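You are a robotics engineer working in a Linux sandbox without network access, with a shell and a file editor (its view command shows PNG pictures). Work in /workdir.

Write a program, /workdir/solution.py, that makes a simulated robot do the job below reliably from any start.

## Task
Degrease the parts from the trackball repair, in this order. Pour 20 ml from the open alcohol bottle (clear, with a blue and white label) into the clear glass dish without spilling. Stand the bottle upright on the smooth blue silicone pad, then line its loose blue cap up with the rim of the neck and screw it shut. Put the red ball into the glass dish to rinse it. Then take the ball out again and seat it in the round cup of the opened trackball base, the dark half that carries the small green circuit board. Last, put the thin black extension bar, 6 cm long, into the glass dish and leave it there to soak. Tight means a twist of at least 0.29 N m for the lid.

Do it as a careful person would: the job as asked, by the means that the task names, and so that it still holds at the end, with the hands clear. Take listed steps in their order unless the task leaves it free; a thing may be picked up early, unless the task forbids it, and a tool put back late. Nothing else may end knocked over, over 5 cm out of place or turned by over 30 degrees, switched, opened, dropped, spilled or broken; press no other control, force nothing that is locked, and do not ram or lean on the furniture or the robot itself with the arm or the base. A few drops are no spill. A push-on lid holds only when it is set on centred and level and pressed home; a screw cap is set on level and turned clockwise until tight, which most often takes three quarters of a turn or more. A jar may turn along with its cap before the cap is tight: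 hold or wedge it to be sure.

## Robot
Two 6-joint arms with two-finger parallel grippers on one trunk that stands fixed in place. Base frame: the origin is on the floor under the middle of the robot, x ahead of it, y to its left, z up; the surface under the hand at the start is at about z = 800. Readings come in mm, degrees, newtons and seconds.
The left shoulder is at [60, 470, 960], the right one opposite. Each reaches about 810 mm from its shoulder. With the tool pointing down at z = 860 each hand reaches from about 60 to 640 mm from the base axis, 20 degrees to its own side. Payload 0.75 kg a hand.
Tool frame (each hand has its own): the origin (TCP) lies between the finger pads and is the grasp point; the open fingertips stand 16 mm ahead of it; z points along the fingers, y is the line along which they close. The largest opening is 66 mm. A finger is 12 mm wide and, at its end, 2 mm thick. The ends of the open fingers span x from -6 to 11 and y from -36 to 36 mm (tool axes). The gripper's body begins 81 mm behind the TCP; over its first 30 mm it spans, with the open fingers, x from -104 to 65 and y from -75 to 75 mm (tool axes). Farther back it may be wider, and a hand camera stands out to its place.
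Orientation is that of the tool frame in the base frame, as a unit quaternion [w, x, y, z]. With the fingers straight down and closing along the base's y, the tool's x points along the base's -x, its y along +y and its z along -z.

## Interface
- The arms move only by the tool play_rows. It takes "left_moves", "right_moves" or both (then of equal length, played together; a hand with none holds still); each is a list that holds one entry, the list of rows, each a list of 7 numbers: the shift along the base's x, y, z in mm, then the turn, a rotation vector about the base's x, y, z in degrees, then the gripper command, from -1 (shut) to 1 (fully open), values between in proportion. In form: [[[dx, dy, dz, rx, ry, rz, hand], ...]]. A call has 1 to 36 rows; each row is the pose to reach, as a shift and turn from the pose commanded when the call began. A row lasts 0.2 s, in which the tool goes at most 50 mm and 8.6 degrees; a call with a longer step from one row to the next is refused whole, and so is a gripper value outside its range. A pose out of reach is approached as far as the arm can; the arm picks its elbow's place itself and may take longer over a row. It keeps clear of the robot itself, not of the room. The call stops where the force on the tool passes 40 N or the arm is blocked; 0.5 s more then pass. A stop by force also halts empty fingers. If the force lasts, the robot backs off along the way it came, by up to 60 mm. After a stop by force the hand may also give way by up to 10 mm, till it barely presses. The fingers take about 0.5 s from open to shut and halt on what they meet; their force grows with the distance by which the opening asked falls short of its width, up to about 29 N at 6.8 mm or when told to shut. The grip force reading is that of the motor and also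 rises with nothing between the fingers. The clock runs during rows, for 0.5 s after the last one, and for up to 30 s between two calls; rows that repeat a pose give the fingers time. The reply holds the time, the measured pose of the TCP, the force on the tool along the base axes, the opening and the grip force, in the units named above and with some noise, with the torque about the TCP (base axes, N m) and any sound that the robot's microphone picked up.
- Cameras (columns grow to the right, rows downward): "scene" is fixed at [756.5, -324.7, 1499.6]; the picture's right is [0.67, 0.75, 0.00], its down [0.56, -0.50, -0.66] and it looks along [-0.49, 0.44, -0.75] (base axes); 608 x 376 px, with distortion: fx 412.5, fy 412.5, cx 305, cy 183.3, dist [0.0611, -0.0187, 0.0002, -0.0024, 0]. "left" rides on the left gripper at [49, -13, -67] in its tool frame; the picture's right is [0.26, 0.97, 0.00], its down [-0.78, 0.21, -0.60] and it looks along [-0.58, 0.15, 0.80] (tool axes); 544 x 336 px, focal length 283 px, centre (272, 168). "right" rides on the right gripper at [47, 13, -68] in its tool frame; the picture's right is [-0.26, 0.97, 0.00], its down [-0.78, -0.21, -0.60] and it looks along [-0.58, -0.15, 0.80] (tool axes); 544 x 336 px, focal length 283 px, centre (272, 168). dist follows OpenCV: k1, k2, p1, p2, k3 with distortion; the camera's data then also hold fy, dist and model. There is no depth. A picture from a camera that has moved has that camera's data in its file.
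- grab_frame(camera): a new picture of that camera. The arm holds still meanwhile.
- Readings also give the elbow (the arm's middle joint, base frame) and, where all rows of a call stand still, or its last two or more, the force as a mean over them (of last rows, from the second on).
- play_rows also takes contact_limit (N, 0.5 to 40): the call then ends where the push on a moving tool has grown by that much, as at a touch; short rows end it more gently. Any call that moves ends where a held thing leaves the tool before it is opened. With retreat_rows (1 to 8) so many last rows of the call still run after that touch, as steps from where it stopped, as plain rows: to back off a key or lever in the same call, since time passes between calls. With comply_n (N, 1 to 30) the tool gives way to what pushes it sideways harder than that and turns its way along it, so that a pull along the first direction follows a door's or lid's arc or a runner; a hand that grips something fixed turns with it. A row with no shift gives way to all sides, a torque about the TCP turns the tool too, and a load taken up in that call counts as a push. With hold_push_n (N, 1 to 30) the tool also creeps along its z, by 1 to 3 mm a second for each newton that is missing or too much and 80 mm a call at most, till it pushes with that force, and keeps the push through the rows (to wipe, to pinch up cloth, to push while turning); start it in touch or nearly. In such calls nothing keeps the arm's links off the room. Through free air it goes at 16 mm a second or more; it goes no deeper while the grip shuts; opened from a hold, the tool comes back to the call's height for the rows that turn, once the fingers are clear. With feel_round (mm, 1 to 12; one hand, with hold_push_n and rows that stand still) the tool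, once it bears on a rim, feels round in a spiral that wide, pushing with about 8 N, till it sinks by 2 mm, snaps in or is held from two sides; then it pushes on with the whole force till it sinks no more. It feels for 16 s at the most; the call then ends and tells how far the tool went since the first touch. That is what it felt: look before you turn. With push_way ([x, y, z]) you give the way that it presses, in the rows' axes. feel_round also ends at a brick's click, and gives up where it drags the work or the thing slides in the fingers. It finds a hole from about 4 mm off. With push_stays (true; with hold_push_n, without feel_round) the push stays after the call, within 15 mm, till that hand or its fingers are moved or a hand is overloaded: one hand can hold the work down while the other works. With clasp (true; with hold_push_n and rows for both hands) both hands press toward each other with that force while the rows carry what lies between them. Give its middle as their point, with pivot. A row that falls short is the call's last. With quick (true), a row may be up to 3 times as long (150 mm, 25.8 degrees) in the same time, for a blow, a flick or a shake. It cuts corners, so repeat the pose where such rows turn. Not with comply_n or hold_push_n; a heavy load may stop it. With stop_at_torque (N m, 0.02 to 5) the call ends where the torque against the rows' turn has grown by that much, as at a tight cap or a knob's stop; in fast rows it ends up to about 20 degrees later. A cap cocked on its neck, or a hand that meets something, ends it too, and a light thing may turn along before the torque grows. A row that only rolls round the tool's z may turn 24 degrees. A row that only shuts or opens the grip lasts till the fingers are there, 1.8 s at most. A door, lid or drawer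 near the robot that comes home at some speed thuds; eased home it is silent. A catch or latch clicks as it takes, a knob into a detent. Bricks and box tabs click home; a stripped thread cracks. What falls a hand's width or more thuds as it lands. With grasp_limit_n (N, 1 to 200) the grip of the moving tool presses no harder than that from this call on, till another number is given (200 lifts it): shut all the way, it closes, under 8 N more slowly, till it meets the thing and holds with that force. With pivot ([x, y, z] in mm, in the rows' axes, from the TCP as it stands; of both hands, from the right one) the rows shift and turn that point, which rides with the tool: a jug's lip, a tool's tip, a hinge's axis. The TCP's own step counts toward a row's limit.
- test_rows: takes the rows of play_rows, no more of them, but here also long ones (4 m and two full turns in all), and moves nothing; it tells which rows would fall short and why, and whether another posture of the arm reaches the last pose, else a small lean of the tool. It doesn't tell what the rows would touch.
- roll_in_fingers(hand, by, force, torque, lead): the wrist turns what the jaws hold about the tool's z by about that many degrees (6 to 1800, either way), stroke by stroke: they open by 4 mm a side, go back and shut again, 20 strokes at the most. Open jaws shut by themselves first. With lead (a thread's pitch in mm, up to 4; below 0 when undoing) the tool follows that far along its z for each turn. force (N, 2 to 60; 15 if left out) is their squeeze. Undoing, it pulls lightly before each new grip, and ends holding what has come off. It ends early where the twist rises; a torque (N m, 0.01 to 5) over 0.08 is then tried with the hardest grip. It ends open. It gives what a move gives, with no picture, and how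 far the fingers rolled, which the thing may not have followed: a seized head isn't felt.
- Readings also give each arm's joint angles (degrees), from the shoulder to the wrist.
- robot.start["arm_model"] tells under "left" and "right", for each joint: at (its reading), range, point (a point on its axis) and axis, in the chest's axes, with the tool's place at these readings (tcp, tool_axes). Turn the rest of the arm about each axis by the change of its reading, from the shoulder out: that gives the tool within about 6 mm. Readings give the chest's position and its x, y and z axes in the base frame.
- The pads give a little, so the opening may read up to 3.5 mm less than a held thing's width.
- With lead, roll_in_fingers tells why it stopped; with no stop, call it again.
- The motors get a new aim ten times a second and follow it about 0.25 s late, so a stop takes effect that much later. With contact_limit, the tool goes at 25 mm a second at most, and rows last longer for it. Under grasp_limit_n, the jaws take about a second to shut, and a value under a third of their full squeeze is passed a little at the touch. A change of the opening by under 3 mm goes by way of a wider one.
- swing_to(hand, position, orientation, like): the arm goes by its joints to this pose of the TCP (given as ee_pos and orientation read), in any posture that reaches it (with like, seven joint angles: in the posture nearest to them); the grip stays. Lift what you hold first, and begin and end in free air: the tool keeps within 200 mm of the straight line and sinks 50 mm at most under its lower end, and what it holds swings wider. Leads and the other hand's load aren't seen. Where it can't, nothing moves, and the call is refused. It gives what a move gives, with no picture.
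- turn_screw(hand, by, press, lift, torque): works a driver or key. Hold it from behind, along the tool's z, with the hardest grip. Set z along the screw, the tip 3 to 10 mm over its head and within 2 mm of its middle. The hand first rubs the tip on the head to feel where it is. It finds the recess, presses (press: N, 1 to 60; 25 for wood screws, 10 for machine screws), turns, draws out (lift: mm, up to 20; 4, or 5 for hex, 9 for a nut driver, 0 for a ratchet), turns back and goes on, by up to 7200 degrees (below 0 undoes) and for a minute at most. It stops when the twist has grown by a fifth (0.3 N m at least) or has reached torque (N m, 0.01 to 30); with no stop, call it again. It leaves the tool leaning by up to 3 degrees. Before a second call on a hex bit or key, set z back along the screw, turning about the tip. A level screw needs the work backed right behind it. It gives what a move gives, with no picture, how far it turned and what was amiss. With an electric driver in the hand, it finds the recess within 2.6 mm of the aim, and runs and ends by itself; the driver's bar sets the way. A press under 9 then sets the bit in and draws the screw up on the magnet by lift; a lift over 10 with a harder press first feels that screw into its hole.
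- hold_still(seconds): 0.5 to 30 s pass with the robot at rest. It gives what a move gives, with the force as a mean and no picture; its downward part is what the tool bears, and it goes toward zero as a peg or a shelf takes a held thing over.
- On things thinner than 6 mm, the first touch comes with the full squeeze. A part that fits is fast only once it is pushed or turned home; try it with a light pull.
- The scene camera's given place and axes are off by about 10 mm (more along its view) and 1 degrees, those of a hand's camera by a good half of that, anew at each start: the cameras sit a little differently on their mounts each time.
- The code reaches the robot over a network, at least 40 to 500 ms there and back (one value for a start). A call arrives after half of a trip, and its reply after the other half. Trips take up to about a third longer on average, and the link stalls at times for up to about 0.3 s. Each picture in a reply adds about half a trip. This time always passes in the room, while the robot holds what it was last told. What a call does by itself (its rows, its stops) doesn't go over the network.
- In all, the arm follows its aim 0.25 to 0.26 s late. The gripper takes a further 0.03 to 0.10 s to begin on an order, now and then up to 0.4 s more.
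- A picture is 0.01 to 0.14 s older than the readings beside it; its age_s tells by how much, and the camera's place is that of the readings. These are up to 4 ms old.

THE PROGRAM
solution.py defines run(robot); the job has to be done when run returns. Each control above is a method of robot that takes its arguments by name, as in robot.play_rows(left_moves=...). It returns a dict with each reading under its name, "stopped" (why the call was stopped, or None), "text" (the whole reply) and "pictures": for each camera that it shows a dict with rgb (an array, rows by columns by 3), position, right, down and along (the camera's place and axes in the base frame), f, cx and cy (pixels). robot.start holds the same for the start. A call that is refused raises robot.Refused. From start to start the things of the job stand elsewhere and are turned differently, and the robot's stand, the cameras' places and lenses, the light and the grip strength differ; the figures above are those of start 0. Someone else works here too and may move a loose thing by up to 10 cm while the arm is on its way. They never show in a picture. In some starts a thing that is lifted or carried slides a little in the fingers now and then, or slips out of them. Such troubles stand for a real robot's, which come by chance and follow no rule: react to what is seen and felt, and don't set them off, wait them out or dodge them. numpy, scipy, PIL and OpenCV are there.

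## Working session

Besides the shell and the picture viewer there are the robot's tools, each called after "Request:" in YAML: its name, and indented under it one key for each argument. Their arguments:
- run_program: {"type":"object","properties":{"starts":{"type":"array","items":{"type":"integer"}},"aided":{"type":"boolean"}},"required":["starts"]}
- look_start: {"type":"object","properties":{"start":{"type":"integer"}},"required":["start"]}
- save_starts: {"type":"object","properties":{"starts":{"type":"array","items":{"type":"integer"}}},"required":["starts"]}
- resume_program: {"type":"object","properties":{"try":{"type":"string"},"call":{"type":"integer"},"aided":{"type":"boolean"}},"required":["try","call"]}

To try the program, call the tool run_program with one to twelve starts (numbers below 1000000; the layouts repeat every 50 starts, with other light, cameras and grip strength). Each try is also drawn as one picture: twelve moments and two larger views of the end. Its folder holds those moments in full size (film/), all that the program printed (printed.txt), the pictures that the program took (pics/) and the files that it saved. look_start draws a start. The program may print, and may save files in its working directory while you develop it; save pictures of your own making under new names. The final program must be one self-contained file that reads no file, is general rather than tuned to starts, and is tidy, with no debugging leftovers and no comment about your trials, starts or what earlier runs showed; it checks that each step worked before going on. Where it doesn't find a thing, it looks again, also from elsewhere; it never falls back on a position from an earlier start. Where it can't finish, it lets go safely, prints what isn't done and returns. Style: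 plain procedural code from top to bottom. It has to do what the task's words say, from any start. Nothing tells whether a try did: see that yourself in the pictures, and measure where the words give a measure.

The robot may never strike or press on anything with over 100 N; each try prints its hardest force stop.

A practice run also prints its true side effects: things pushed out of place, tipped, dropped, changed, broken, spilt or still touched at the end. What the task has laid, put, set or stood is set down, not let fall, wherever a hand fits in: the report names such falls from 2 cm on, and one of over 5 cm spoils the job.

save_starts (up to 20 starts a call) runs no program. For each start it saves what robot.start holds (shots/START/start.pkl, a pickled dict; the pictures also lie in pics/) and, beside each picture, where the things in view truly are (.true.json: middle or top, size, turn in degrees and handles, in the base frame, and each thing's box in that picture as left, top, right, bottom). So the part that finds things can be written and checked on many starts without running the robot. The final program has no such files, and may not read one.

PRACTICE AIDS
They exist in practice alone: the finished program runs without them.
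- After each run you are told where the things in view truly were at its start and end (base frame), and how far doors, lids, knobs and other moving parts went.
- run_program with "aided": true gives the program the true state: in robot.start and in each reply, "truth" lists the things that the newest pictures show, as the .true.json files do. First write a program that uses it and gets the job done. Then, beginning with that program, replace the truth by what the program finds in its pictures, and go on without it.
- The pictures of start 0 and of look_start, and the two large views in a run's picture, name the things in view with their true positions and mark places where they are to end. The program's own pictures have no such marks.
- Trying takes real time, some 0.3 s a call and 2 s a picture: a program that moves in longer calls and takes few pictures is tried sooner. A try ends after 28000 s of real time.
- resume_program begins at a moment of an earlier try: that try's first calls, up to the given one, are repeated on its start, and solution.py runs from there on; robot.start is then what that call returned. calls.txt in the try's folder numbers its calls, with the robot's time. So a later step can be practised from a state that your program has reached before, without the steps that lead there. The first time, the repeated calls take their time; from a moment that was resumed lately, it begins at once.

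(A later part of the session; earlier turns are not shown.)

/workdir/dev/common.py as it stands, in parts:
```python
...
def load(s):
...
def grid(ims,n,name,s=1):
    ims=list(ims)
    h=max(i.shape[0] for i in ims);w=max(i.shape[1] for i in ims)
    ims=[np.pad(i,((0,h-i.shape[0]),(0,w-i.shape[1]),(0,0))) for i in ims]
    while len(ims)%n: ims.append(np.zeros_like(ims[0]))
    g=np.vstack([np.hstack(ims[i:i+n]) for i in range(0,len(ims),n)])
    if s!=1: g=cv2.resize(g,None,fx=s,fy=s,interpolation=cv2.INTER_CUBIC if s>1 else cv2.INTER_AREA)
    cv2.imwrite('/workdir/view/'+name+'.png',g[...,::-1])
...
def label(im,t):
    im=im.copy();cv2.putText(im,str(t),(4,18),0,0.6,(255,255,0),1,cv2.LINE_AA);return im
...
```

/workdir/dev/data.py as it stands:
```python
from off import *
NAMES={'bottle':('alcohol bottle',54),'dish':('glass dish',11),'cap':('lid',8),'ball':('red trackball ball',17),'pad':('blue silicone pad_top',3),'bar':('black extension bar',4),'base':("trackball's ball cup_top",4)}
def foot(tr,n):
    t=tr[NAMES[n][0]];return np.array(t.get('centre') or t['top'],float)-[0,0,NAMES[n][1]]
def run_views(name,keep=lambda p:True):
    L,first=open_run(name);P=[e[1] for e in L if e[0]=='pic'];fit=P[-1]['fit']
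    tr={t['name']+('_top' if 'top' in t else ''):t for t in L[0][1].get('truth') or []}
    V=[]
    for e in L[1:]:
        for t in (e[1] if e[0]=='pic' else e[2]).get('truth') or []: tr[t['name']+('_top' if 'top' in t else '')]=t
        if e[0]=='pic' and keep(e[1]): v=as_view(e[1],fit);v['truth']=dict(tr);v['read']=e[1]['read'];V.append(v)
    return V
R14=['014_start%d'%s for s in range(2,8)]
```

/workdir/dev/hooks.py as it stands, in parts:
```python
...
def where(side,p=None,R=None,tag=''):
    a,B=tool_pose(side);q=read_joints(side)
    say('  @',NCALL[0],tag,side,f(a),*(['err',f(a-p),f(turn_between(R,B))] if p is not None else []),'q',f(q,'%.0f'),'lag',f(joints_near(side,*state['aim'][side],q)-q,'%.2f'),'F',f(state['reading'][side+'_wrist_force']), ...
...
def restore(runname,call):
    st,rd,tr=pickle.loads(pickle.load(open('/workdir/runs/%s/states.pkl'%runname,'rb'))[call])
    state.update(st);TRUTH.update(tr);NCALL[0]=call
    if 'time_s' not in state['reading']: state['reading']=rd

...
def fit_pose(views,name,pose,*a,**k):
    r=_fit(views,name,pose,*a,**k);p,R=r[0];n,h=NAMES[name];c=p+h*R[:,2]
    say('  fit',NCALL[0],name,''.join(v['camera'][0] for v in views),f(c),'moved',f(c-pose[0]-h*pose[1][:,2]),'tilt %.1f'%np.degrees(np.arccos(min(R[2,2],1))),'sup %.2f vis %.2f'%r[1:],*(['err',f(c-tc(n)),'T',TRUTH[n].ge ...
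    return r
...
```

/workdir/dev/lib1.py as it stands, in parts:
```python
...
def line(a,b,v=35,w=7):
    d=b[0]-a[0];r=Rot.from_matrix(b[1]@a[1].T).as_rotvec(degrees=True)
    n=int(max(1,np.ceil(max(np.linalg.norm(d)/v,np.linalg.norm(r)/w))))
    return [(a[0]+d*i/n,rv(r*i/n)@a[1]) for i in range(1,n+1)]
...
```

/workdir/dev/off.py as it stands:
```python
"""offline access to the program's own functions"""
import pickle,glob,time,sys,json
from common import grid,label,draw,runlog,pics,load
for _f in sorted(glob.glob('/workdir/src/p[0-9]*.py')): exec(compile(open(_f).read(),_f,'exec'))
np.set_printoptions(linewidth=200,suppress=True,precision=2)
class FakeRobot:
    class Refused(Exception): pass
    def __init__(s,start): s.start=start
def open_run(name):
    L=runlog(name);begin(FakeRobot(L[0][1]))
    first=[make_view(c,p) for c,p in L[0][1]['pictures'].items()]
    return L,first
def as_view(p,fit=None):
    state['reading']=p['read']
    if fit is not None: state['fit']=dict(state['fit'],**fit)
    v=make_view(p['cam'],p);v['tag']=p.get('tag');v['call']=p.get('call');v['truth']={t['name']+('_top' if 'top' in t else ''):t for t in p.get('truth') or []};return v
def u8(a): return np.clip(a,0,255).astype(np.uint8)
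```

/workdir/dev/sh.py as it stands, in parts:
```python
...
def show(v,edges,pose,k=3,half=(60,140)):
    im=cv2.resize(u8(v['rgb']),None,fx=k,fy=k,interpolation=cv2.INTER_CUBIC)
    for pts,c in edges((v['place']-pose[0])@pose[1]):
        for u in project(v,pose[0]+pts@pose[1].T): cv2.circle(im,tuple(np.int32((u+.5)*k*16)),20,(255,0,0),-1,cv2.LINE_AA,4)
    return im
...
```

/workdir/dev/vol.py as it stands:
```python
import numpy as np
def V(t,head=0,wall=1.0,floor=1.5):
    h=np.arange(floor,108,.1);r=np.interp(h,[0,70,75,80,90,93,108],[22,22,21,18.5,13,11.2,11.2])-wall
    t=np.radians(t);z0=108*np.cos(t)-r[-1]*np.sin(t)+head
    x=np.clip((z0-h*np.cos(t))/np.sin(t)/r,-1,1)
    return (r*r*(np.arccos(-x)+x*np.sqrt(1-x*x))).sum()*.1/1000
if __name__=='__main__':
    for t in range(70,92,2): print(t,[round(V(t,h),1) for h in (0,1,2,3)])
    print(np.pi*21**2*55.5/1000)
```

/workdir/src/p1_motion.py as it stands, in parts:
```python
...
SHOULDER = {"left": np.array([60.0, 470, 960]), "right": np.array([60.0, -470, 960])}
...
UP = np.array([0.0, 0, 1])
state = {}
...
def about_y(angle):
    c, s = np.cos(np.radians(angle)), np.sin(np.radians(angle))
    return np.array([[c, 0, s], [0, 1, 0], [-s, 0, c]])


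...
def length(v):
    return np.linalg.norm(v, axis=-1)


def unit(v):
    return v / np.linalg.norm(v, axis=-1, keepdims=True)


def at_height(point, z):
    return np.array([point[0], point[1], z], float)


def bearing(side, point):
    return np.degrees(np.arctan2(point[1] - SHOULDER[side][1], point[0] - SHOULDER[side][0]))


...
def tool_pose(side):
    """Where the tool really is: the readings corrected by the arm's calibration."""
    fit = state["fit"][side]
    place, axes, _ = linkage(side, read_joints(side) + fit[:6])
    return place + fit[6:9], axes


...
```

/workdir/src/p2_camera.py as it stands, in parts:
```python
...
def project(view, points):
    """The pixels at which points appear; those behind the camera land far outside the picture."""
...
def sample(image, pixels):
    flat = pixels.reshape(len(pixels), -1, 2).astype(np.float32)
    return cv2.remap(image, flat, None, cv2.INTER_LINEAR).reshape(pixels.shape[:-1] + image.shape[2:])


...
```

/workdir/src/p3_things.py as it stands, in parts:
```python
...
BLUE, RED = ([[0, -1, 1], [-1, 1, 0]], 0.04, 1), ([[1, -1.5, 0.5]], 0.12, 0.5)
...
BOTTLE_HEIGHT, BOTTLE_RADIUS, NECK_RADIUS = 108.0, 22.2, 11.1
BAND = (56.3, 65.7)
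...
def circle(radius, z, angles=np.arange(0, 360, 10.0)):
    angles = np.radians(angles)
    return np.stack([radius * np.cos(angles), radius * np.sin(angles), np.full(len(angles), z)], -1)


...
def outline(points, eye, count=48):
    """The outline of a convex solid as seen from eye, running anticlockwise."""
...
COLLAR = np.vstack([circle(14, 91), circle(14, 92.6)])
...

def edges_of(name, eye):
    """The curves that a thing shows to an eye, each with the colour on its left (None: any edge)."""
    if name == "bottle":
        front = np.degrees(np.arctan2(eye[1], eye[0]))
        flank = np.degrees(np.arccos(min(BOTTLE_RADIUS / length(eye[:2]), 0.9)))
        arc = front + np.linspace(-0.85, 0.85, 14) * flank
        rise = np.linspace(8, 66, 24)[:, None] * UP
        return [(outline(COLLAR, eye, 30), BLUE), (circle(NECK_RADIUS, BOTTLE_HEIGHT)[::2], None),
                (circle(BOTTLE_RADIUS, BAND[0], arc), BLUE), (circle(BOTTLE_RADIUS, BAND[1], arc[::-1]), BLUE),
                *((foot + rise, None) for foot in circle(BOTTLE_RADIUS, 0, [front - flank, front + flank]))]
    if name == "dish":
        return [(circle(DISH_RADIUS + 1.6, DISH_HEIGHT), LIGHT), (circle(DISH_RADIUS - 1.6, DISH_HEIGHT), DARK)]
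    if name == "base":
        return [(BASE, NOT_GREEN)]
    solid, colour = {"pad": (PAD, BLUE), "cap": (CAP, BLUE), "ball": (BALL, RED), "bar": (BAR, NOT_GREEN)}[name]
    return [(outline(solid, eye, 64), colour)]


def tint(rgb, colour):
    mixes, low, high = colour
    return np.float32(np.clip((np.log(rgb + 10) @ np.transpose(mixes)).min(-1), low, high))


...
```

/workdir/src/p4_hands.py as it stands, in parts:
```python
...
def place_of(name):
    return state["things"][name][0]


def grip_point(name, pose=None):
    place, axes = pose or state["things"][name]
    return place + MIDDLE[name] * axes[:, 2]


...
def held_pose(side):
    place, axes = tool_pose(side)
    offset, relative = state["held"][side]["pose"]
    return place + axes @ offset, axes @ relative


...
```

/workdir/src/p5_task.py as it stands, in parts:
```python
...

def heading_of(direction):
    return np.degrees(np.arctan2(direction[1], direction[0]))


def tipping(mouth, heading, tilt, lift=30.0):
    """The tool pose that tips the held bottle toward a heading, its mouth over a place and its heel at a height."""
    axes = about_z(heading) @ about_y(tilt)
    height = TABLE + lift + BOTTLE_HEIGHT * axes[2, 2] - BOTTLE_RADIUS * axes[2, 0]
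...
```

Request:
run_program:
  starts: [4,7]
  aided: true

```text
start 4: the program ran to its end; ended at 652 s after 279 calls; force stops 0; side effects: none; picture: runs/015_start4/film.png
truly, at the start (base frame, mm): alcohol bottle middle [296.0, -36.0, 854.0], turned 4.0 degrees; glass dish middle [376.0, -146.0, 811.0], turned 64.0 degrees; blue silicone pad top [420.0, 150.0, 803.0], turned -90.0 degrees; red trackball ball middle [500.0, -190.0, 824.0], turned -90.0 degrees; trackball's ball cup top [591.0, 45.0, 807.0], turned -90.0 degrees; black extension bar middle [558.0, -50.0, 807.0], turned -90.0 degrees; blue silicone pad middle [420.0, 150.0, 801.0], turned -90.0 degrees; lid middle [460.0, 20.0, 808.0], turned -90.0 degrees; small white dish middle [500.0, -190.0, 810.0], turned -90.0 degrees; battery test button middle [512.0, -250.0, 819.0], slid to -0.0 (shut 0.0, open 2.0); trackball base middle [614.0, 29.0, 814.0], turned -90.0 degrees; green grid mat middle [651.0, 99.0, 801.0], turned -90.0 degrees; battery tester middle [550.0, -250.0, 816.0], turned -90.0 degrees; steel crocodile clip middle [685.0, 149.0, 813.0], turned -90.0 degrees; grey and purple screwdriver middle [645.0, -84.0, 814.0], turned 97.0 degrees; scroll wheel middle [702.0, 68.0, 821.0], turned to 0.0 degrees (shut 0.0, open 360.0)
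truly, at the end (base frame, mm): alcohol bottle middle [404.0, 123.0, 857.0], turned 12.0 degrees; glass dish middle [376.0, -146.0, 811.0], turned 64.0 degrees; blue silicone pad top [420.0, 150.0, 803.0], turned -90.0 degrees; red trackball ball middle [500.0, -190.0, 824.0], turned -90.0 degrees; trackball's ball cup top [591.0, 45.0, 807.0], turned -90.0 degrees; black extension bar middle [558.0, -50.0, 807.0], turned -90.0 degrees; small white dish middle [500.0, -190.0, 810.0], turned -90.0 degrees; lid middle [460.0, 20.0, 808.0], turned -90.0 degrees; battery test button middle [512.0, -250.0, 819.0], slid to -0.0 (shut 0.0, open 2.0); battery tester contact middle [548.0, -250.0, 828.0], slid to -0.0 (shut 0.0, open 3.0); battery tester middle [550.0, -250.0, 816.0], turned -90.0 degrees; blue silicone pad middle [420.0, 150.0, 801.0], turned -90.0 degrees; grey and purple screwdriver middle [645.0, -84.0, 814.0], turned 97.0 degrees; cooling fan rotor middle [560.0, -390.0, 810.0], turned to -0.0 degrees (shut 0.0, open 360.0); small cooling fan middle [560.0, -390.0, 809.0], turned -90.0 degrees; trackball base middle [614.0, 29.0, 814.0], turned -90.0 degrees
truly, parts that move: battery test button slides from 0 (shut) to 2 (open) mm: -0 at the start, -0 to -0 on the way, -0 at the end; scroll wheel turns from 0 (shut) to 360 (open) degrees: 0 at the start, 0 to 0 on the way, 0 at the end; cooling fan rotor turns from 0 (shut) to 360 (open) degrees: -0 at the start, -0 to -0 on the way, -0 at the end; charge button slides from 0 (shut) to 2 (open) mm: -0 at the start, -0 to -0 on the way, -0 at the end; left charger contact slides from 0 (shut) to 3 (open) mm: -0 at the start, -0 to -0 on the way, -0 at the end; right charger contact slides from 0 (shut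) to 3 (open) mm: -0 at the start, -0 to -0 on the way, -0 at the end; crocodile clip jaw turns from 0 (shut) to 24 (open) degrees: -0 at the start, -0 to -0 on the way, -0 at the end; battery tester contact slides from 0 (shut) to 3 (open) mm: -0 at the start, -0 to -0 on the way, -0 at the end

start 7: the program ran to its end; ended at 627 s after 277 calls; force stops 0; side effects: none; picture: runs/015_start7/film.png
truly, at the start (base frame, mm): alcohol bottle middle [297.0, -11.0, 854.0], turned -60.0 degrees; glass dish middle [352.0, -186.0, 811.0], turned -24.0 degrees; blue silicone pad top [420.0, 100.0, 803.0], turned -90.0 degrees; red trackball ball middle [500.0, -240.0, 824.0], turned -90.0 degrees; trackball's ball cup top [591.0, -5.0, 807.0], turned -90.0 degrees; black extension bar middle [558.0, -100.0, 807.0], turned -90.0 degrees; blue silicone pad middle [420.0, 100.0, 801.0], turned -90.0 degrees; lid middle [460.0, -30.0, 808.0], turned -90.0 degrees; trackball base middle [614.0, -21.0, 814.0], turned -90.0 degrees; small white dish middle [500.0, -240.0, 810.0], turned -90.0 degrees; green grid mat middle [651.0, 49.0, 801.0], turned -90.0 degrees; battery test button middle [512.0, -300.0, 819.0], slid to -0.0 (shut 0.0, open 2.0); crocodile clip jaw middle [685.0, 97.0, 816.0], turned to -0.0 degrees (shut 0.0, open 24.0); battery tester contact middle [548.0, -300.0, 828.0], slid to -0.0 (shut 0.0, open 3.0); steel crocodile clip middle [685.0, 99.0, 813.0], turned -90.0 degrees; small nut socket middle [685.0, 128.0, 815.0], turned -90.0 degrees
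truly, at the end (base frame, mm): alcohol bottle middle [410.0, 88.0, 857.0], turned -68.0 degrees; glass dish middle [352.0, -186.0, 811.0], turned -24.0 degrees; blue silicone pad top [420.0, 100.0, 803.0], turned -90.0 degrees; red trackball ball middle [500.0, -240.0, 824.0], turned -90.0 degrees; trackball's ball cup top [591.0, -5.0, 807.0], turned -90.0 degrees; black extension bar middle [558.0, -100.0, 807.0], turned -90.0 degrees; small white dish middle [500.0, -240.0, 810.0], turned -90.0 degrees; lid middle [460.0, -30.0, 808.0], turned -90.0 degrees; battery test button middle [512.0, -300.0, 819.0], slid to -0.0 (shut 0.0, open 2.0); battery tester contact middle [548.0, -300.0, 828.0], slid to -0.0 (shut 0.0, open 3.0); battery tester middle [550.0, -300.0, 816.0], turned -90.0 degrees; blue silicone pad middle [420.0, 100.0, 801.0], turned -90.0 degrees; grey and purple screwdriver middle [645.0, -134.0, 814.0], turned 97.0 degrees; trackball base middle [614.0, -21.0, 814.0], turned -90.0 degrees; cooling fan rotor middle [560.0, -440.0, 810.0], turned to -0.0 degrees (shut 0.0, open 360.0); small cooling fan middle [560.0, -440.0, 809.0], turned -90.0 degrees
truly, parts that move: battery test button slides from 0 (shut) to 2 (open) mm: -0 at the start, -0 to -0 on the way, -0 at the end; crocodile clip jaw turns from 0 (shut) to 24 (open) degrees: -0 at the start, -0 to -0 on the way, -0 at the end; battery tester contact slides from 0 (shut) to 3 (open) mm: -0 at the start, -0 to -0 on the way, -0 at the end; scroll wheel turns from 0 (shut) to 360 (open) degrees: 0 at the start, 0 to 0 on the way, 0 at the end; cooling fan rotor turns from 0 (shut) to 360 (open) degrees: -0 at the start, -0 to -0 on the way, -0 at the end
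```

```bash
cd /workdir; sed -n '8,32p' runs/015_start4/out.txt | cut -c1-170; for s in 4 7; do grep -B1 -A1 POUR runs/015_start$s/out.txt | cut -c1-150 | grep -v '^--' | grep -v POUR; done; cd dev; cat > t.py <<'E'
from data import *
B=[]
for s in (4,7):
    V=run_views('015_start%d'%s,lambda p:p['tag'].startswith('level'))
    rows=[[],[]]
    for i in range(0,len(V),3):
        W=V[i:i+3];c=foot(W[0]['truth'],'bottle')
        pose,sup,vis=fit_pose(W,'bottle',(c,np.eye(3)),[8,8,2,0,0,0]);print(W[0]['tag'],pose[0]-c,sup,vis)
        for v,row in zip(W[1:],rows):
            k=5;n=unit(at_height(v['place']-pose[0],0));t=np.cross(UP,n);hs=np.arange(75,15,-1/k);ws=np.arange(-21,21,1/k)
            im=u8(sample(v['rgb'],project(v,pose[0]+hs[:,None,None]*UP+ws[None,:,None]*t+np.sqrt(21.5**2-ws**2)[None,:,None]*n)))
            for h in range(20,75,10): y=int((75-h)*k);cv2.putText(im,str(h),(0,y),0,.4,(255,255,0));cv2.line(im,(0,y),(30,y),(255,0,0))
            row.append(label(im,v['tag'][5:]))
    B+=rows[0]+rows[1]
grid(B,8,'a')
E
python3 t.py
```

```text
  search 47 bottle 1 0.24[294 -34] 0.18[392 6] 0.11[432 20]
  fit 47 bottle r [294.5 -34.6 854.8] moved [0.5 -0.6 -0.2] tilt 0.0 sup 0.51 vis 1.00 err [-1.5 1.4 0.8] T 0
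  search 67 dish 1 0.99[376 -144] 0.28[280 -30] 0.25[412 -216]
  fit 67 dish r [375.4 -144.6 811.1] moved [-0.6 -0.6 -0.9] tilt 0.0 sup 0.94 vis 1.00 err [-0.6 1.4 0.1] T 0
  search 69 bottle 1 0.20[294 -35] 0.15[396 9] 0.12[430 11]
  fit 69 bottle r [294.3 -34.7 854.5] moved [-0.2 -0.1 -0.5] tilt 0.0 sup 0.57 vis 1.00 err [-1.7 1.3 0.5] T 0
  fit 73 bottle r [295.3 -35.4 852.6] moved [1.1 -0.7 -1.9] tilt 0.0 sup 0.69 vis 0.87 err [-0.7 0.6 -1.4] T 0
  fit 75 bottle r [295.2 -35.5 852.6] moved [-0.1 -0.0 -0.0] tilt 0.0 sup 0.59 vis 0.96 err [-0.8 0.5 -1.4] T 0
  fit 79 bottle r [293.1 -33.8 882.6] moved [0.4 0.8 -0.1] tilt 2.8 sup 0.55 vis 0.60 err [-0.9 1.2 -1.4] T 1
  T 79 186.3 {'name': 'alcohol bottle', 'centre': [294.0, -35.0, 884.0], 'yaw': 5.0, 'tilt': 1, 'foot_top_z': [830.0, 939.0]}
  room 14.4 left choose pour
  fit 84 bottle rl [323.4 -169.7 872.5] moved [-0.7 -0.2 0.7] tilt 64.9 sup 0.58 vis 0.95 err [-1.6 1.3 -0.5] T 63
(array([ 366.83793288, -147.23903809,  895.34253477]), np.float64(27.07344342591246), np.float64(64.91606793683957))
  T 84 199.7 {'name': 'alcohol bottle', 'centre': [325.0, -171.0, 873.0], 'yaw': -61.0, 'tilt': 63, 'foot_top_z': [828.0, 918.0]}
  fit 87 bottle rl [321.4 -172.2 861.3] moved [0.1 0.1 -0.2] tilt 79.2 sup 0.54 vis 0.91 err [-0.6 0.8 -0.7] T 77
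POUR 79 25 (array([ 368.57724451, -147.98962233,  871.42527569]), np.float64(27.237169111507185), np.float64(79.15374222252369))
  T 87 207.7 {'name': 'alcohol bottle', 'centre': [322.0, -173.0, 862.0], 'yaw': -62.0, 'tilt': 77, 'foot_top_z': [827.0, 897.0]}
  T 99 236.4 {'name': 'alcohol bottle', 'centre': [326.0, -170.0, 876.0], 'yaw': -60.0, 'tilt': 59, 'foot_top_z': [828.0, 924.0]}
  fit 104 bottle r [410.1 133.3 879.0] moved [0.0 -0.0 -0.4] tilt 0.2 sup 0.52 vis 0.65 err [-1.9 1.3 -1.0] T 2
  T 108 258.6 {'name': 'alcohol bottle', 'centre': [413.0, 135.0, 857.0], 'yaw': 4.0, 'tilt': 0, 'foot_top_z': [803.0, 911.0]}
  search 110 bottle 1 0.22[421 139] 0.21[375 109] 0.19[417 111]
  fit 110 bottle r [423.8 134.5 854.3] moved [2.7 -4.2 -0.7] tilt 0.0 sup 0.14 vis 1.00 err [10.8 -0.5 -2.7] T 0
  fit 110 bottle r [373.2 107.6 854.6] moved [-1.8 -1.1 -0.4] tilt 0.0 sup 0.07 vis 1.00 err [-39.8 -27.4 -2.4] T 0
  fit 110 bottle r [419.9 107.8 854.7] moved [2.8 -2.8 -0.3] tilt 0.0 sup 0.09 vis 1.00 err [6.9 -27.2 -2.3] T 0
  search 113 bottle 1 0.47[411 137] 0.18[463 101] 0.15[437 107]
  fit 87 bottle rl [321.4 -172.2 861.3] moved [0.1 0.1 -0.2] tilt 79.2 sup 0.54 vis 0.91 err [-0.6 0.8 -0.7] T 77
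  T 87 207.7 {'name': 'alcohol bottle', 'centre': [322.0, -173.0, 862.0], 'yaw': -62.0, 'tilt': 77, 'foot_top_z': [827.0, 897.0]}
  fit 157 bottle rl [322.6 -172.2 861.0] moved [0.4 -0.3 0.1] tilt 81.2 sup 0.64 vis 0.89 err [-1.4 0.8 0.0] T 79
  T 157 373.0 {'name': 'alcohol bottle', 'centre': [324.0, -173.0, 861.0], 'yaw': -61.0, 'tilt': 79, 'foot_top_z': [826.0, 896.0]}
  fit 235 bottle rl [320.3 -172.4 858.0] moved [0.2 -0.1 -0.2] tilt 82.8 sup 0.63 vis 0.90 err [-0.7 0.6 0.0] T 81
  T 235 548.6 {'name': 'alcohol bottle', 'centre': [321.0, -173.0, 858.0], 'yaw': -60.0, 'tilt': 81, 'foot_top_z': [824.0, 893.0]}
  fit 88 bottle rl [292.4 -209.4 859.6] moved [-0.3 -0.6 -0.3] tilt 82.6 sup 0.55 vis 1.00 err [-3.6 -0.4 -0.4] T 82
  T 88 219.3 {'name': 'alcohol bottle', 'centre': [296.0, -209.0, 860.0], 'yaw': -82.0, 'tilt': 82, 'foot_top_z': [823.0, 897.0]}
  fit 156 bottle rl [293.8 -210.6 858.5] moved [0.2 -0.4 -0.4] tilt 81.5 sup 0.52 vis 0.99 err [-2.2 -0.6 -0.5] T 82
  T 156 363.4 {'name': 'alcohol bottle', 'centre': [296.0, -210.0, 859.0], 'yaw': -84.0, 'tilt': 82, 'foot_top_z': [822.0, 895.0]}
  fit 235 bottle rl [294.1 -210.6 855.5] moved [0.2 -0.2 -0.0] tilt 84.4 sup 0.65 vis 1.00 err [-2.9 0.4 0.5] T 84
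  T 235 535.2 {'name': 'alcohol bottle', 'centre': [297.0, -211.0, 855.0], 'yaw': -78.0, 'tilt': 84, 'foot_top_z': [821.0, 890.0]}
level0 [-0.27  1.48  0.24] 0.6776866707750546 3.0
level79_25 [-1.48  1.7  -0.76] 0.6317532447076613 3.0
level81_25 [-1.33  1.69 -0.71] 0.6463455692414315 3.0
level83_25 [-1.03  1.74 -0.56] 0.6161509278000042 3.0
level0 [-3.36  0.77 -0.4 ] 0.6208758610551075 3.0
level82_5 [-4.65  0.5  -0.69] 0.5878542290359247 2.9516129032258065
level82_30 [-3.67  0.37 -0.78] 0.574577580327573 2.967741935483871
level85_20 [-3.91  0.54 -0.87] 0.6249344696869721 2.9838709677419355
```

View /workdir/view/a.png

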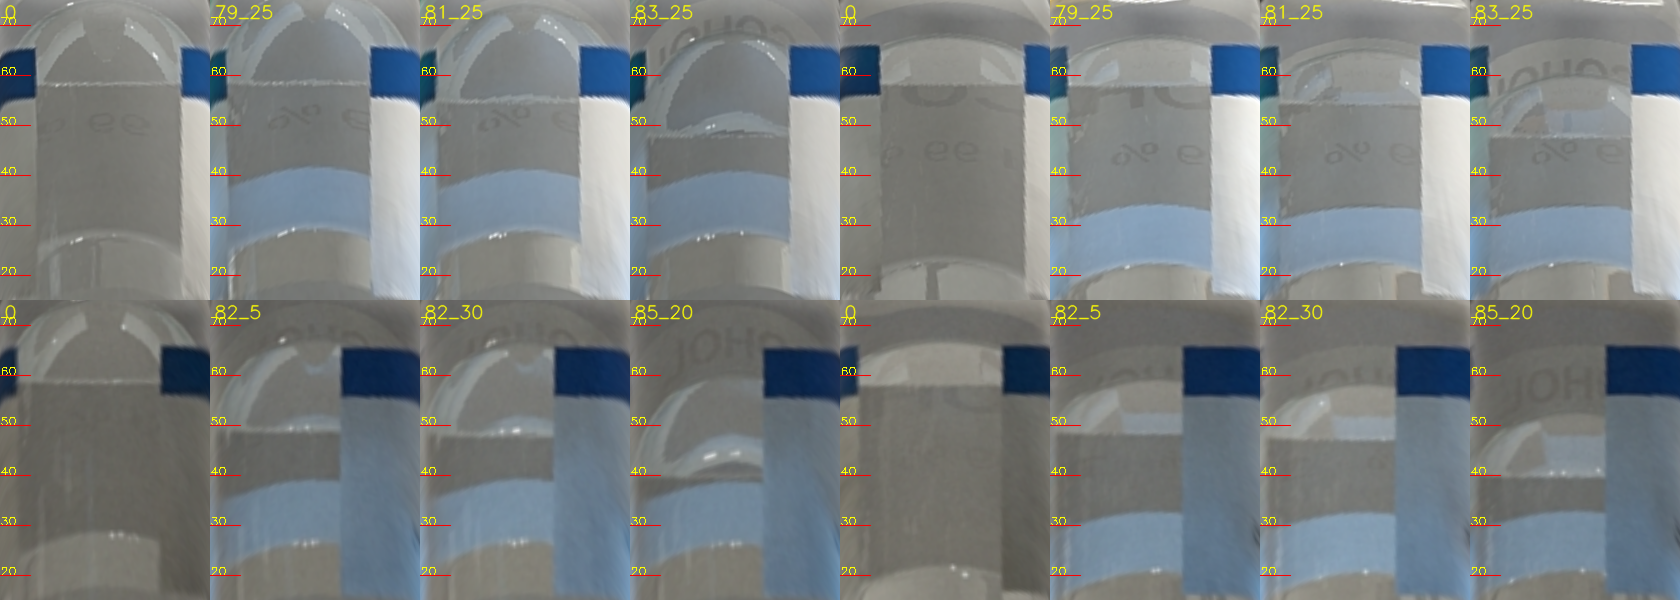

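```bash
cd /workdir/dev; python3 vol.py | sed -n 4,9p; cat > t.py <<'E'
from data import *
ims=[]
def over(v,n,pose,k=3,box=None):
    im=cv2.resize(u8(v['rgb']),None,fx=k,fy=k,interpolation=cv2.INTER_CUBIC)
    for pts,c in edges_of(n,(v['place']-pose[0])@pose[1]):
        for u in project(v,pose[0]+pts@pose[1].T): cv2.circle(im,tuple(np.int32((u+.5)*k*16)),18,(255,0,0),-1,cv2.LINE_AA,4)
    return im[::-1,::-1]
for s in (4,7):
    r='015_start%d'%s;ST=pickle.load(open('/workdir/runs/%s/states.pkl'%r,'rb'))
    V=run_views(r,lambda p:p['tag'].startswith(('pour','wait','tip')));last=None
    for v in V:
        state['held']=pickle.loads(ST[v['call']])[0]['held'];state['reading']=v['read']
        p0=held_pose('right');pose,sup,vis=fit_pose([v],'bottle',p0,[5,1.5,5,2,8,2],tool_pose('right')[1],(6,3,1.5,1.5,1))
        if (v['tag'],v['camera'])!=last: print('\n' if v['tag']=='tip' and v['camera']=='right' else '',v['tag'],v['camera'][0],'T',v['truth']['alcohol bottle']['tilt'],end=':')
        print(' %.1f'%np.degrees(np.arccos(pose[1][2,2])),end='');last=(v['tag'],v['camera'])
        if v['tag'] in('pour83','pour85'): ims.append(over(v,'bottle',pose,4)[380:900,700:1500] if v['camera']=='left' else over(v,'bottle',pose,2)[:520,150:950])
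grid(ims,2,'a')
E
python3 t.py
```

```text
76 [np.float64(76.7), np.float64(80.3), np.float64(83.8), np.float64(87.3)]
78 [np.float64(69.0), np.float64(72.7), np.float64(76.4), np.float64(80.1)]
80 [np.float64(61.1), np.float64(64.8), np.float64(68.6), np.float64(72.4)]
82 [np.float64(53.0), np.float64(56.7), np.float64(60.5), np.float64(64.4)]
84 [np.float64(45.0), np.float64(48.7), np.float64(52.4), np.float64(56.2)]
86 [np.float64(37.1), np.float64(40.7), np.float64(44.4), np.float64(48.2)]

 tip r T 63: 64.6 tip l T 63: 63.4 pour79 r T 77: 78.8 pour79 l T 77: 77.6 wait79 l T 77: 77.7 77.6 78.4 77.9 78.2
 tip r T 63: 64.6 tip l T 63: 63.9 pour81 r T 79: 81.1 pour81 l T 79: 79.4 wait81 l T 79: 79.1 79.1 79.0 79.1 79.4
 tip r T 63: 64.7 tip l T 63: 63.5 pour83 r T 81: 82.2 pour83 l T 81: 80.5 wait83 l T 81: 81.0 80.4 80.5 81.0 81.5
 tip r T 64: 64.2 tip l T 64: 63.4 pour82 r T 82: 83.0 pour82 l T 82: 81.3 wait82 l T 82: 81.1
 tip r T 63: 63.0 tip l T 63: 61.9 pour82 r T 82: 81.7 pour82 l T 82: 80.8 wait82 l T 82: 80.8 80.6 80.8 81.0 80.9 80.7
 tip r T 63: 63.3 tip l T 63: 62.9 pour85 r T 84: 84.8 pour85 l T 84: 83.5 wait85 l T 84: 83.5 83.6 83.5 83.5
```

View /workdir/view/a.png

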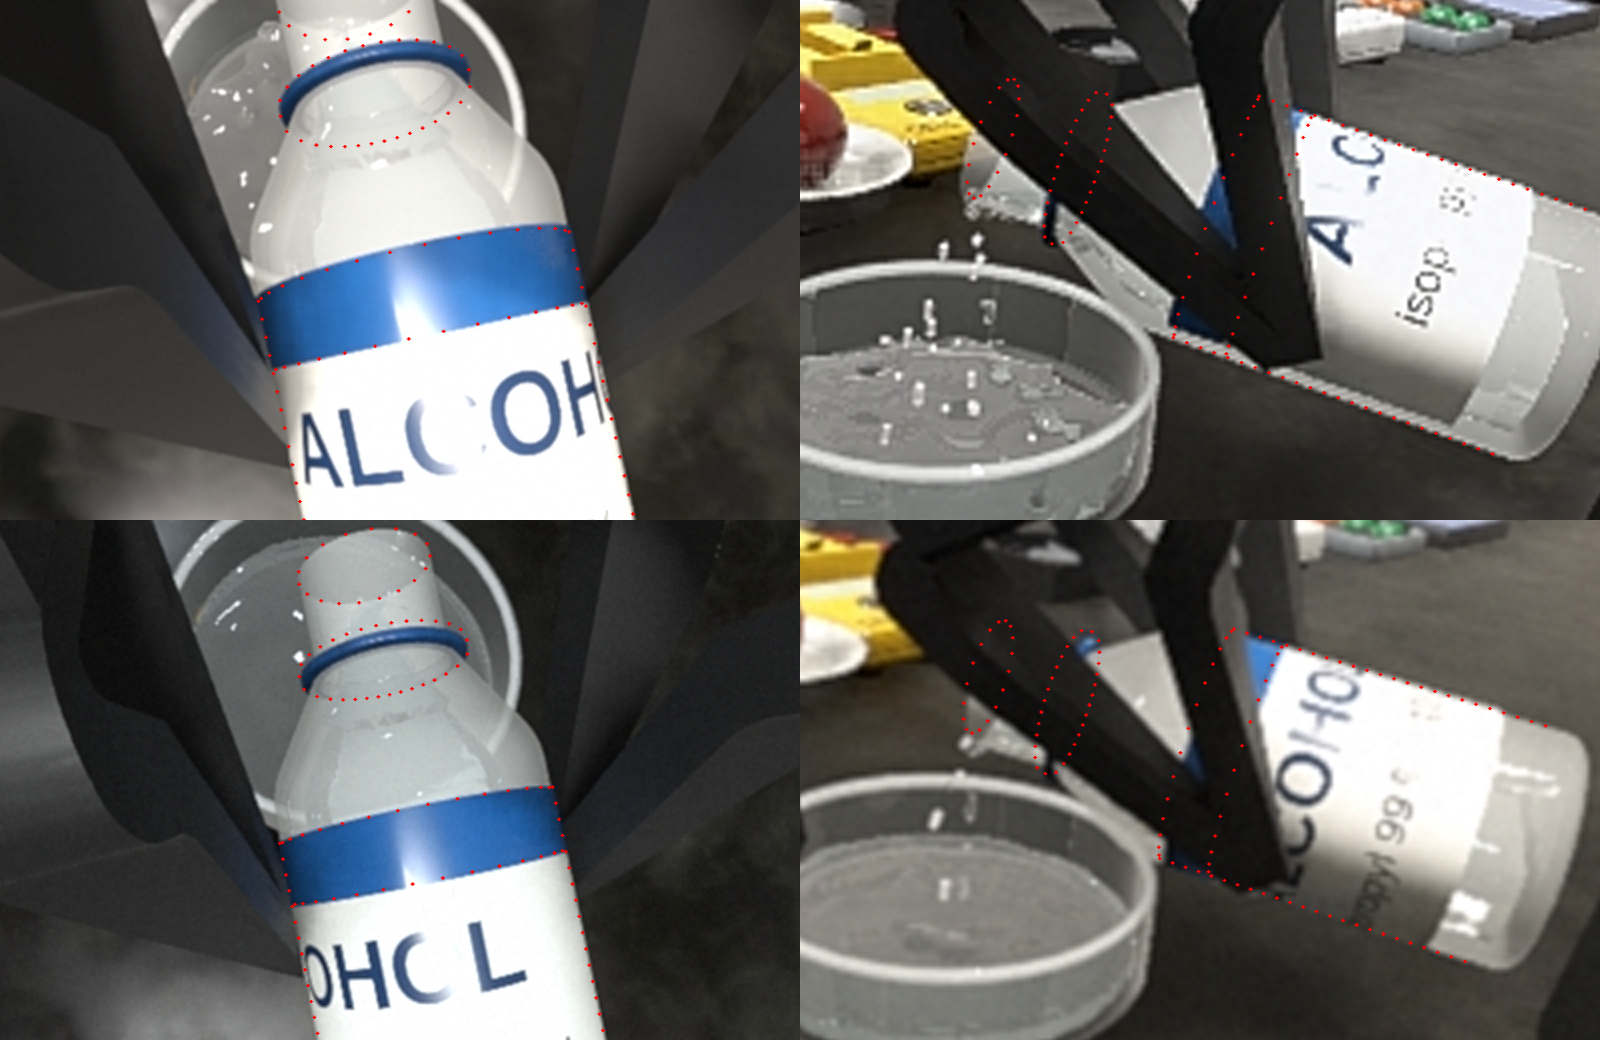

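```bash
cd /workdir && python3 - <<'E'
s=open('src/p3_things.py').read()
a=s.index('    if name == "bottle":\n        front');b=s.index('    if name == "dish":')
s=s[:a]+'''    if name == "bottle":
        arc = heading_of(eye) + np.linspace(-62, 62, 14)
        return [(outline(COLLAR, eye, 30), BLUE), (circle(NECK_RADIUS, BOTTLE_HEIGHT)[::2], None),
                (circle(BOTTLE_RADIUS, BAND[0], arc), BLUE), (circle(BOTTLE_RADIUS, BAND[1], arc[::-1]), BLUE),
                *tube_sides(eye, BOTTLE_RADIUS, np.linspace(17, 65, 22)),
                *tube_sides(eye, NECK_RADIUS, np.linspace(96, 107, 8))]
'''+s[b:]
s=s.replace('def edges_of(','''def tube_sides(eye, radius, heights):
    flank = np.degrees(np.arccos(min(radius / length(eye[:2]), 0.9)))
    return [(foot + heights[:, None] * UP, None) for foot in circle(radius, 0, heading_of(eye) + np.array([-flank, flank]))]


def edges_of(''')
open('src/p3_things.py','w').write(s)
s=open('src/p1_motion.py').read()
s=s.replace('''def bearing(side, point):
    return np.degrees(np.arctan2(point[1] - SHOULDER[side][1], point[0] - SHOULDER[side][0]))
''','''def heading_of(direction):
    return np.degrees(np.arctan2(direction[1], direction[0]))


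def bearing(side, point):
    return heading_of(point - SHOULDER[side])
''')
open('src/p1_motion.py','w').write(s)
s=open('src/p5_task.py').read()
s=s.replace('''def heading_of(direction):
    return np.degrees(np.arctan2(direction[1], direction[0]))


''','')
s+='''

ROUND = np.arange(0, 360, 3.0)
WINDOW = 110.0


def within(angles, middle, half):
    return abs((angles - middle + 180) % 360 - 180) < half


def unrolled(view, heights):
    """The bottle's wall as a picture (rows are heights, columns go round), and which columns show."""
    foot = place_of("bottle")
    pixels = project(view, foot + np.array([circle(BOTTLE_RADIUS - 0.7, height, ROUND) for height in heights]))
    shown = within(ROUND, heading_of(view["place"] - foot), 56) & (sample(view["free"], pixels).min(0) > 0.99)
    return sample(view["rgb"], pixels), shown


def window_votes(view):
    """For each direction round the bottle, how well a gap in the label there agrees with a view."""
    wall, shown = unrolled(view, np.linspace(BAND[0] + 3, BAND[1] - 3, 4))
    bare = np.where(np.median(tint(wall, BLUE), 0) < 0.17, 1, -1) * shown
    return np.array([bare[within(ROUND, middle, WINDOW / 2)].sum() for middle in ROUND])


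def read_level(view, window):
    """The height of the liquid's rim, a straight edge with the bright surface above it; None if not plain."""
    heights = np.arange(24, 70, 0.2)
    wall, shown = unrolled(view, heights)
    shown &= within(ROUND, window, WINDOW / 2 - 7)
    if shown.sum() < 14:
        return None
    rise = np.percentile(gaussian_filter1d(np.log(wall[:, shown].mean(2) + 10), 2.5, axis=0, order=1), 30, axis=1)
    best = rise.argmax()
    state['dbg']=(rise[best],rise[abs(heights - heights[best]) > 3].max(),heights[best],shown.sum())
    return heights[best] if rise[best] > max(0.003, 1.6 * rise[abs(heights - heights[best]) > 3].max()) else None
'''
open('src/p5_task.py','w').write(s)
E
cd dev; python3 t.py; cat > lev.py <<'E'
from data import *
for r in sys.argv[1:]:
    V=run_views(r,lambda p:p['tag'].startswith(('level','before','later')))
    for i,v in enumerate(V):
        if i%3==0: continue
        c=foot(v['truth'],'bottle');pose,sup,vis=fit_pose(V[i-i%3:i-i%3+3],'bottle',(c,np.eye(3)),[8,8,2,0,0,0]);state['things']['bottle']=fit_pose([v],'bottle',pose,[2,2,1,0,0,0])[0]
        w=ROUND[window_votes(v).argmax()];state['dbg']=(0,)*4;l=read_level(v,w)
        print(*([r,v['tag']] if i%3==1 else []),'dw %.0f'%((w-v['truth']['alcohol bottle']['yaw']+90)%360-180),l and round(l,1),'%.4f %.4f %.1f %d'%state['dbg'],end=' | ' if i%3==1 else '\n')
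E
echo; python3 lev.py 015_start4 015_start7 013_start0 013_start1 013_start9
```

```text
 tip r T 63: 64.5 tip l T 63: 68.8 pour79 r T 77: 78.6 pour79 l T 77: 78.5 wait79 l T 77: 78.3 78.3 78.1 78.3 78.1
 tip r T 63: 64.5 tip l T 63: 63.8 pour81 r T 79: 80.6 pour81 l T 79: 79.8 wait81 l T 79: 81.6 79.8 79.8 80.0 80.0
 tip r T 63: 64.7 tip l T 63: 64.3 pour83 r T 81: 82.2 pour83 l T 81: 82.0 wait83 l T 81: 83.8 81.8 83.7 81.8 81.7
 tip r T 64: 64.3 tip l T 64: 64.1 pour82 r T 82: 83.4 pour82 l T 82: 81.2 wait82 l T 82: 82.4
 tip r T 63: 63.1 tip l T 63: 63.1 pour82 r T 82: 82.2 pour82 l T 82: 82.0 wait82 l T 82: 81.3 81.6 81.9 82.1 82.2 81.5
 tip r T 63: 63.4 tip l T 63: 63.5 pour85 r T 84: 84.1 pour85 l T 84: 84.3 wait85 l T 84: 84.7 84.7 84.6 84.7
015_start4 level0 dw 14 58.2 0.0185 0.0009 58.2 29 | dw 14 58.2 0.0260 0.0009 58.2 28
015_start4 level79_25 dw -13 58.0 0.0186 0.0012 58.0 26 | dw -13 58.0 0.0290 0.0007 58.0 26
015_start4 level81_25 dw -13 54.4 0.0154 0.0009 54.4 26 | dw -13 54.6 0.0176 0.0013 54.6 26
015_start4 level83_25 dw -15 47.6 0.0099 0.0007 47.6 25 | dw -15 47.6 0.0184 0.0013 47.6 26
015_start7 level0 dw -12 58.2 0.0251 0.0007 58.2 26 | dw -12 58.8 0.0286 0.0003 58.8 27
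015_start7 level82_5 dw -15 48.8 0.0298 0.0014 48.8 20 | dw -15 48.6 0.0297 0.0014 48.6 21
015_start7 level82_30 dw -14 47.6 0.0280 0.0007 47.6 21 | dw -14 47.6 0.0313 0.0009 47.6 21
015_start7 level85_20 dw -13 39.8 0.0104 0.0024 39.8 21 | dw -13 39.8 0.0345 0.0005 39.8 21
013_start0 before dw -13 58.2 0.0180 0.0007 58.2 27 | dw -13 58.4 0.0257 0.0007 58.4 27
013_start0 later dw -12 58.4 0.0187 0.0010 58.4 28 | dw -12 58.0 0.0234 0.0026 58.0 27
013_start1 before dw 15 58.2 0.0272 0.0010 58.2 21 | dw 15 58.2 0.0235 0.0022 58.2 21
013_start1 later dw -16 None 0.0000 0.0000 0.0 0 | dw -16 None 0.0000 0.0000 0.0 0
013_start9 before dw -5 56.2 0.0034 0.0006 56.2 31 | dw 13 55.8 0.0102 0.0016 55.8 31
```

```bash
cd /workdir/dev; sed -i 's/WINDOW = 110.0/WINDOW = 86.0/' ../src/p5_task.py; cat > t2.py <<'E'
from data import *
ims=[]
for s in (4,7):
    r='015_start%d'%s;ST=pickle.load(open('/workdir/runs/%s/states.pkl'%r,'rb'))
    V=run_views(r,lambda p:p['tag'] in('pour83','pour85','tip') and p['cam']=='left')
    for v in V[-2:]:
        state['held']=pickle.loads(ST[v['call']])[0]['held'];state['reading']=v['read']
        p,R=held_pose('right');eye=(v['place']-p)@R;n=unit(at_height(eye,0));t=np.cross(UP,n);k=7
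        hs=np.arange(-4,112,1/k);ws=np.arange(-27,27,1/k);px=project(v,p+(hs[None,:,None]*UP+ws[:,None,None]*t)@R.T)
        im=sample(v['rgb'],px);im[...,0]+=60*(1-sample(v['free'],px));im=u8(im)
        for w in (-22.2,22.2,-11.1,11.1):
            for h in range(0,111,5):
                if (h>90)==(abs(w)<15): cv2.circle(im,(int((h+4)*k),int((w+27)*k)),1,(0,255,0),-1)
        ims.append(im)
grid(ims,2,'a')
E
python3 t2.py
```

```text
(no output)
```

View /workdir/view/a.png

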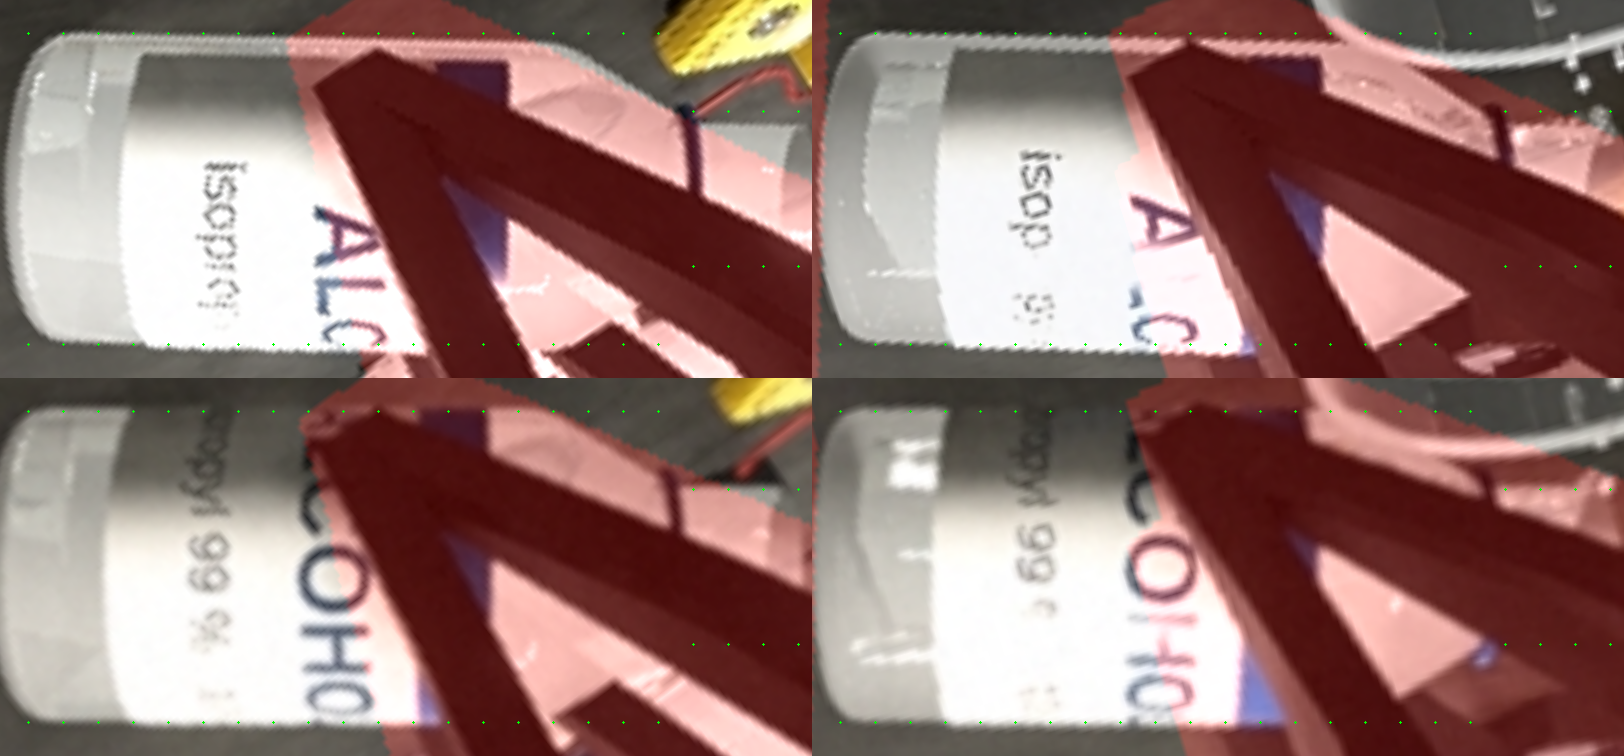

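```bash
cd /workdir/dev; cat > t2.py <<'E'
from data import *
def true_tilt(view,pose,top=(66,54)):
    foot,axes=pose;middle=grip_point('bottle',pose);eye=(view['place']-foot)@axes
    across=unit(np.cross(UP,eye))*np.arange(-3.5,3.6,0.25)[:,None];grey=np.sqrt(view['rgb'].mean(2));angles=np.arange(-4,4,0.1);S=[]
    for side,_ in tube_sides(eye,BOTTLE_RADIUS,np.arange(18,66,0.5)):
        side=side[side[:,2]<top[int(side[0,0]<0)]]
        strip=side[:,None]+across-40*UP
        s=np.array([(np.median(np.diff(sample(grey,project(view,foot+40*axes[:,2]+strip@(axes@about_y(a)).T)),axis=1),0)**2).sum() if 0 else (np.diff(sample(grey,project(view,foot+40*axes[:,2]+strip@(axes@about_y(a)).T)).mean(0))**2).sum() for a in angles]);S.append(np.log(s))
    return [angles[s.argmax()] for s in (S[0],S[1],S[0]+S[1])]
for s in (4,7):
    r='015_start%d'%s;ST=pickle.load(open('/workdir/runs/%s/states.pkl'%r,'rb'))
    V=run_views(r,lambda p:p['tag'].startswith(('pour','wait','tip')) and p['cam']=='left');D={};n=0
    for v in V:
        state['held']=pickle.loads(ST[v['call']])[0]['held'];state['reading']=v['read'];n+=v['tag']=='tip'
        p0=held_pose('right');t0=np.degrees(np.arccos(p0[1][2,2]));v['free'][:]=1
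        pose,sup,vis=fit_pose([v],'bottle',p0,[2,1,2,1,2,1],tool_pose('right')[1],(3,1.5,1,1))
        D.setdefault((n,v['tag'][:3]=='tip',v['truth']['alcohol bottle']['tilt']),[]).append([np.degrees(np.arccos(pose[1][2,2])),*(t0+np.array(true_tilt(v,p0)))])
    for k,a in D.items(): print(s,k,np.mean(a,0),np.std(a,0))
E
python3 t2.py
```

```text
4 (1, True, 63) [63.59 63.62 63.62 63.62] [0. 0. 0. 0.]
4 (1, False, 77) [77.98 77.61 77.7  77.65] [0.14 0.09 0.04 0.05]
4 (2, True, 63) [63.88 63.83 63.73 63.83] [0. 0. 0. 0.]
4 (2, False, 79) [80.18 79.83 79.77 79.8 ] [0.09 0.06 0.03 0.01]
4 (2, False, 80) [80.34 79.96 79.96 79.96] [0.1  0.05 0.13 0.05]
4 (3, True, 63) [63.79 63.79 64.09 63.89] [0. 0. 0. 0.]
4 (3, False, 81) [81.73 81.28 81.43 81.35] [0.19 0.06 0.15 0.08]
7 (1, True, 64) [64.11 66.24 63.84 65.24] [0. 0. 0. 0.]
7 (1, False, 82) [82.09 85.04 81.74 83.24] [0.1  0.92 0.12 0.22]
7 (2, True, 63) [63.08 66.32 62.62 64.02] [0. 0. 0. 0.]
7 (2, False, 82) [81.8  83.26 81.54 82.9 ] [0.07 2.35 0.09 0.15]
7 (3, True, 63) [62.99 64.94 62.94 64.14] [0. 0. 0. 0.]
7 (3, False, 84) [84.71 86.19 84.33 85.73] [0.11 2.85 0.06 0.24]
```

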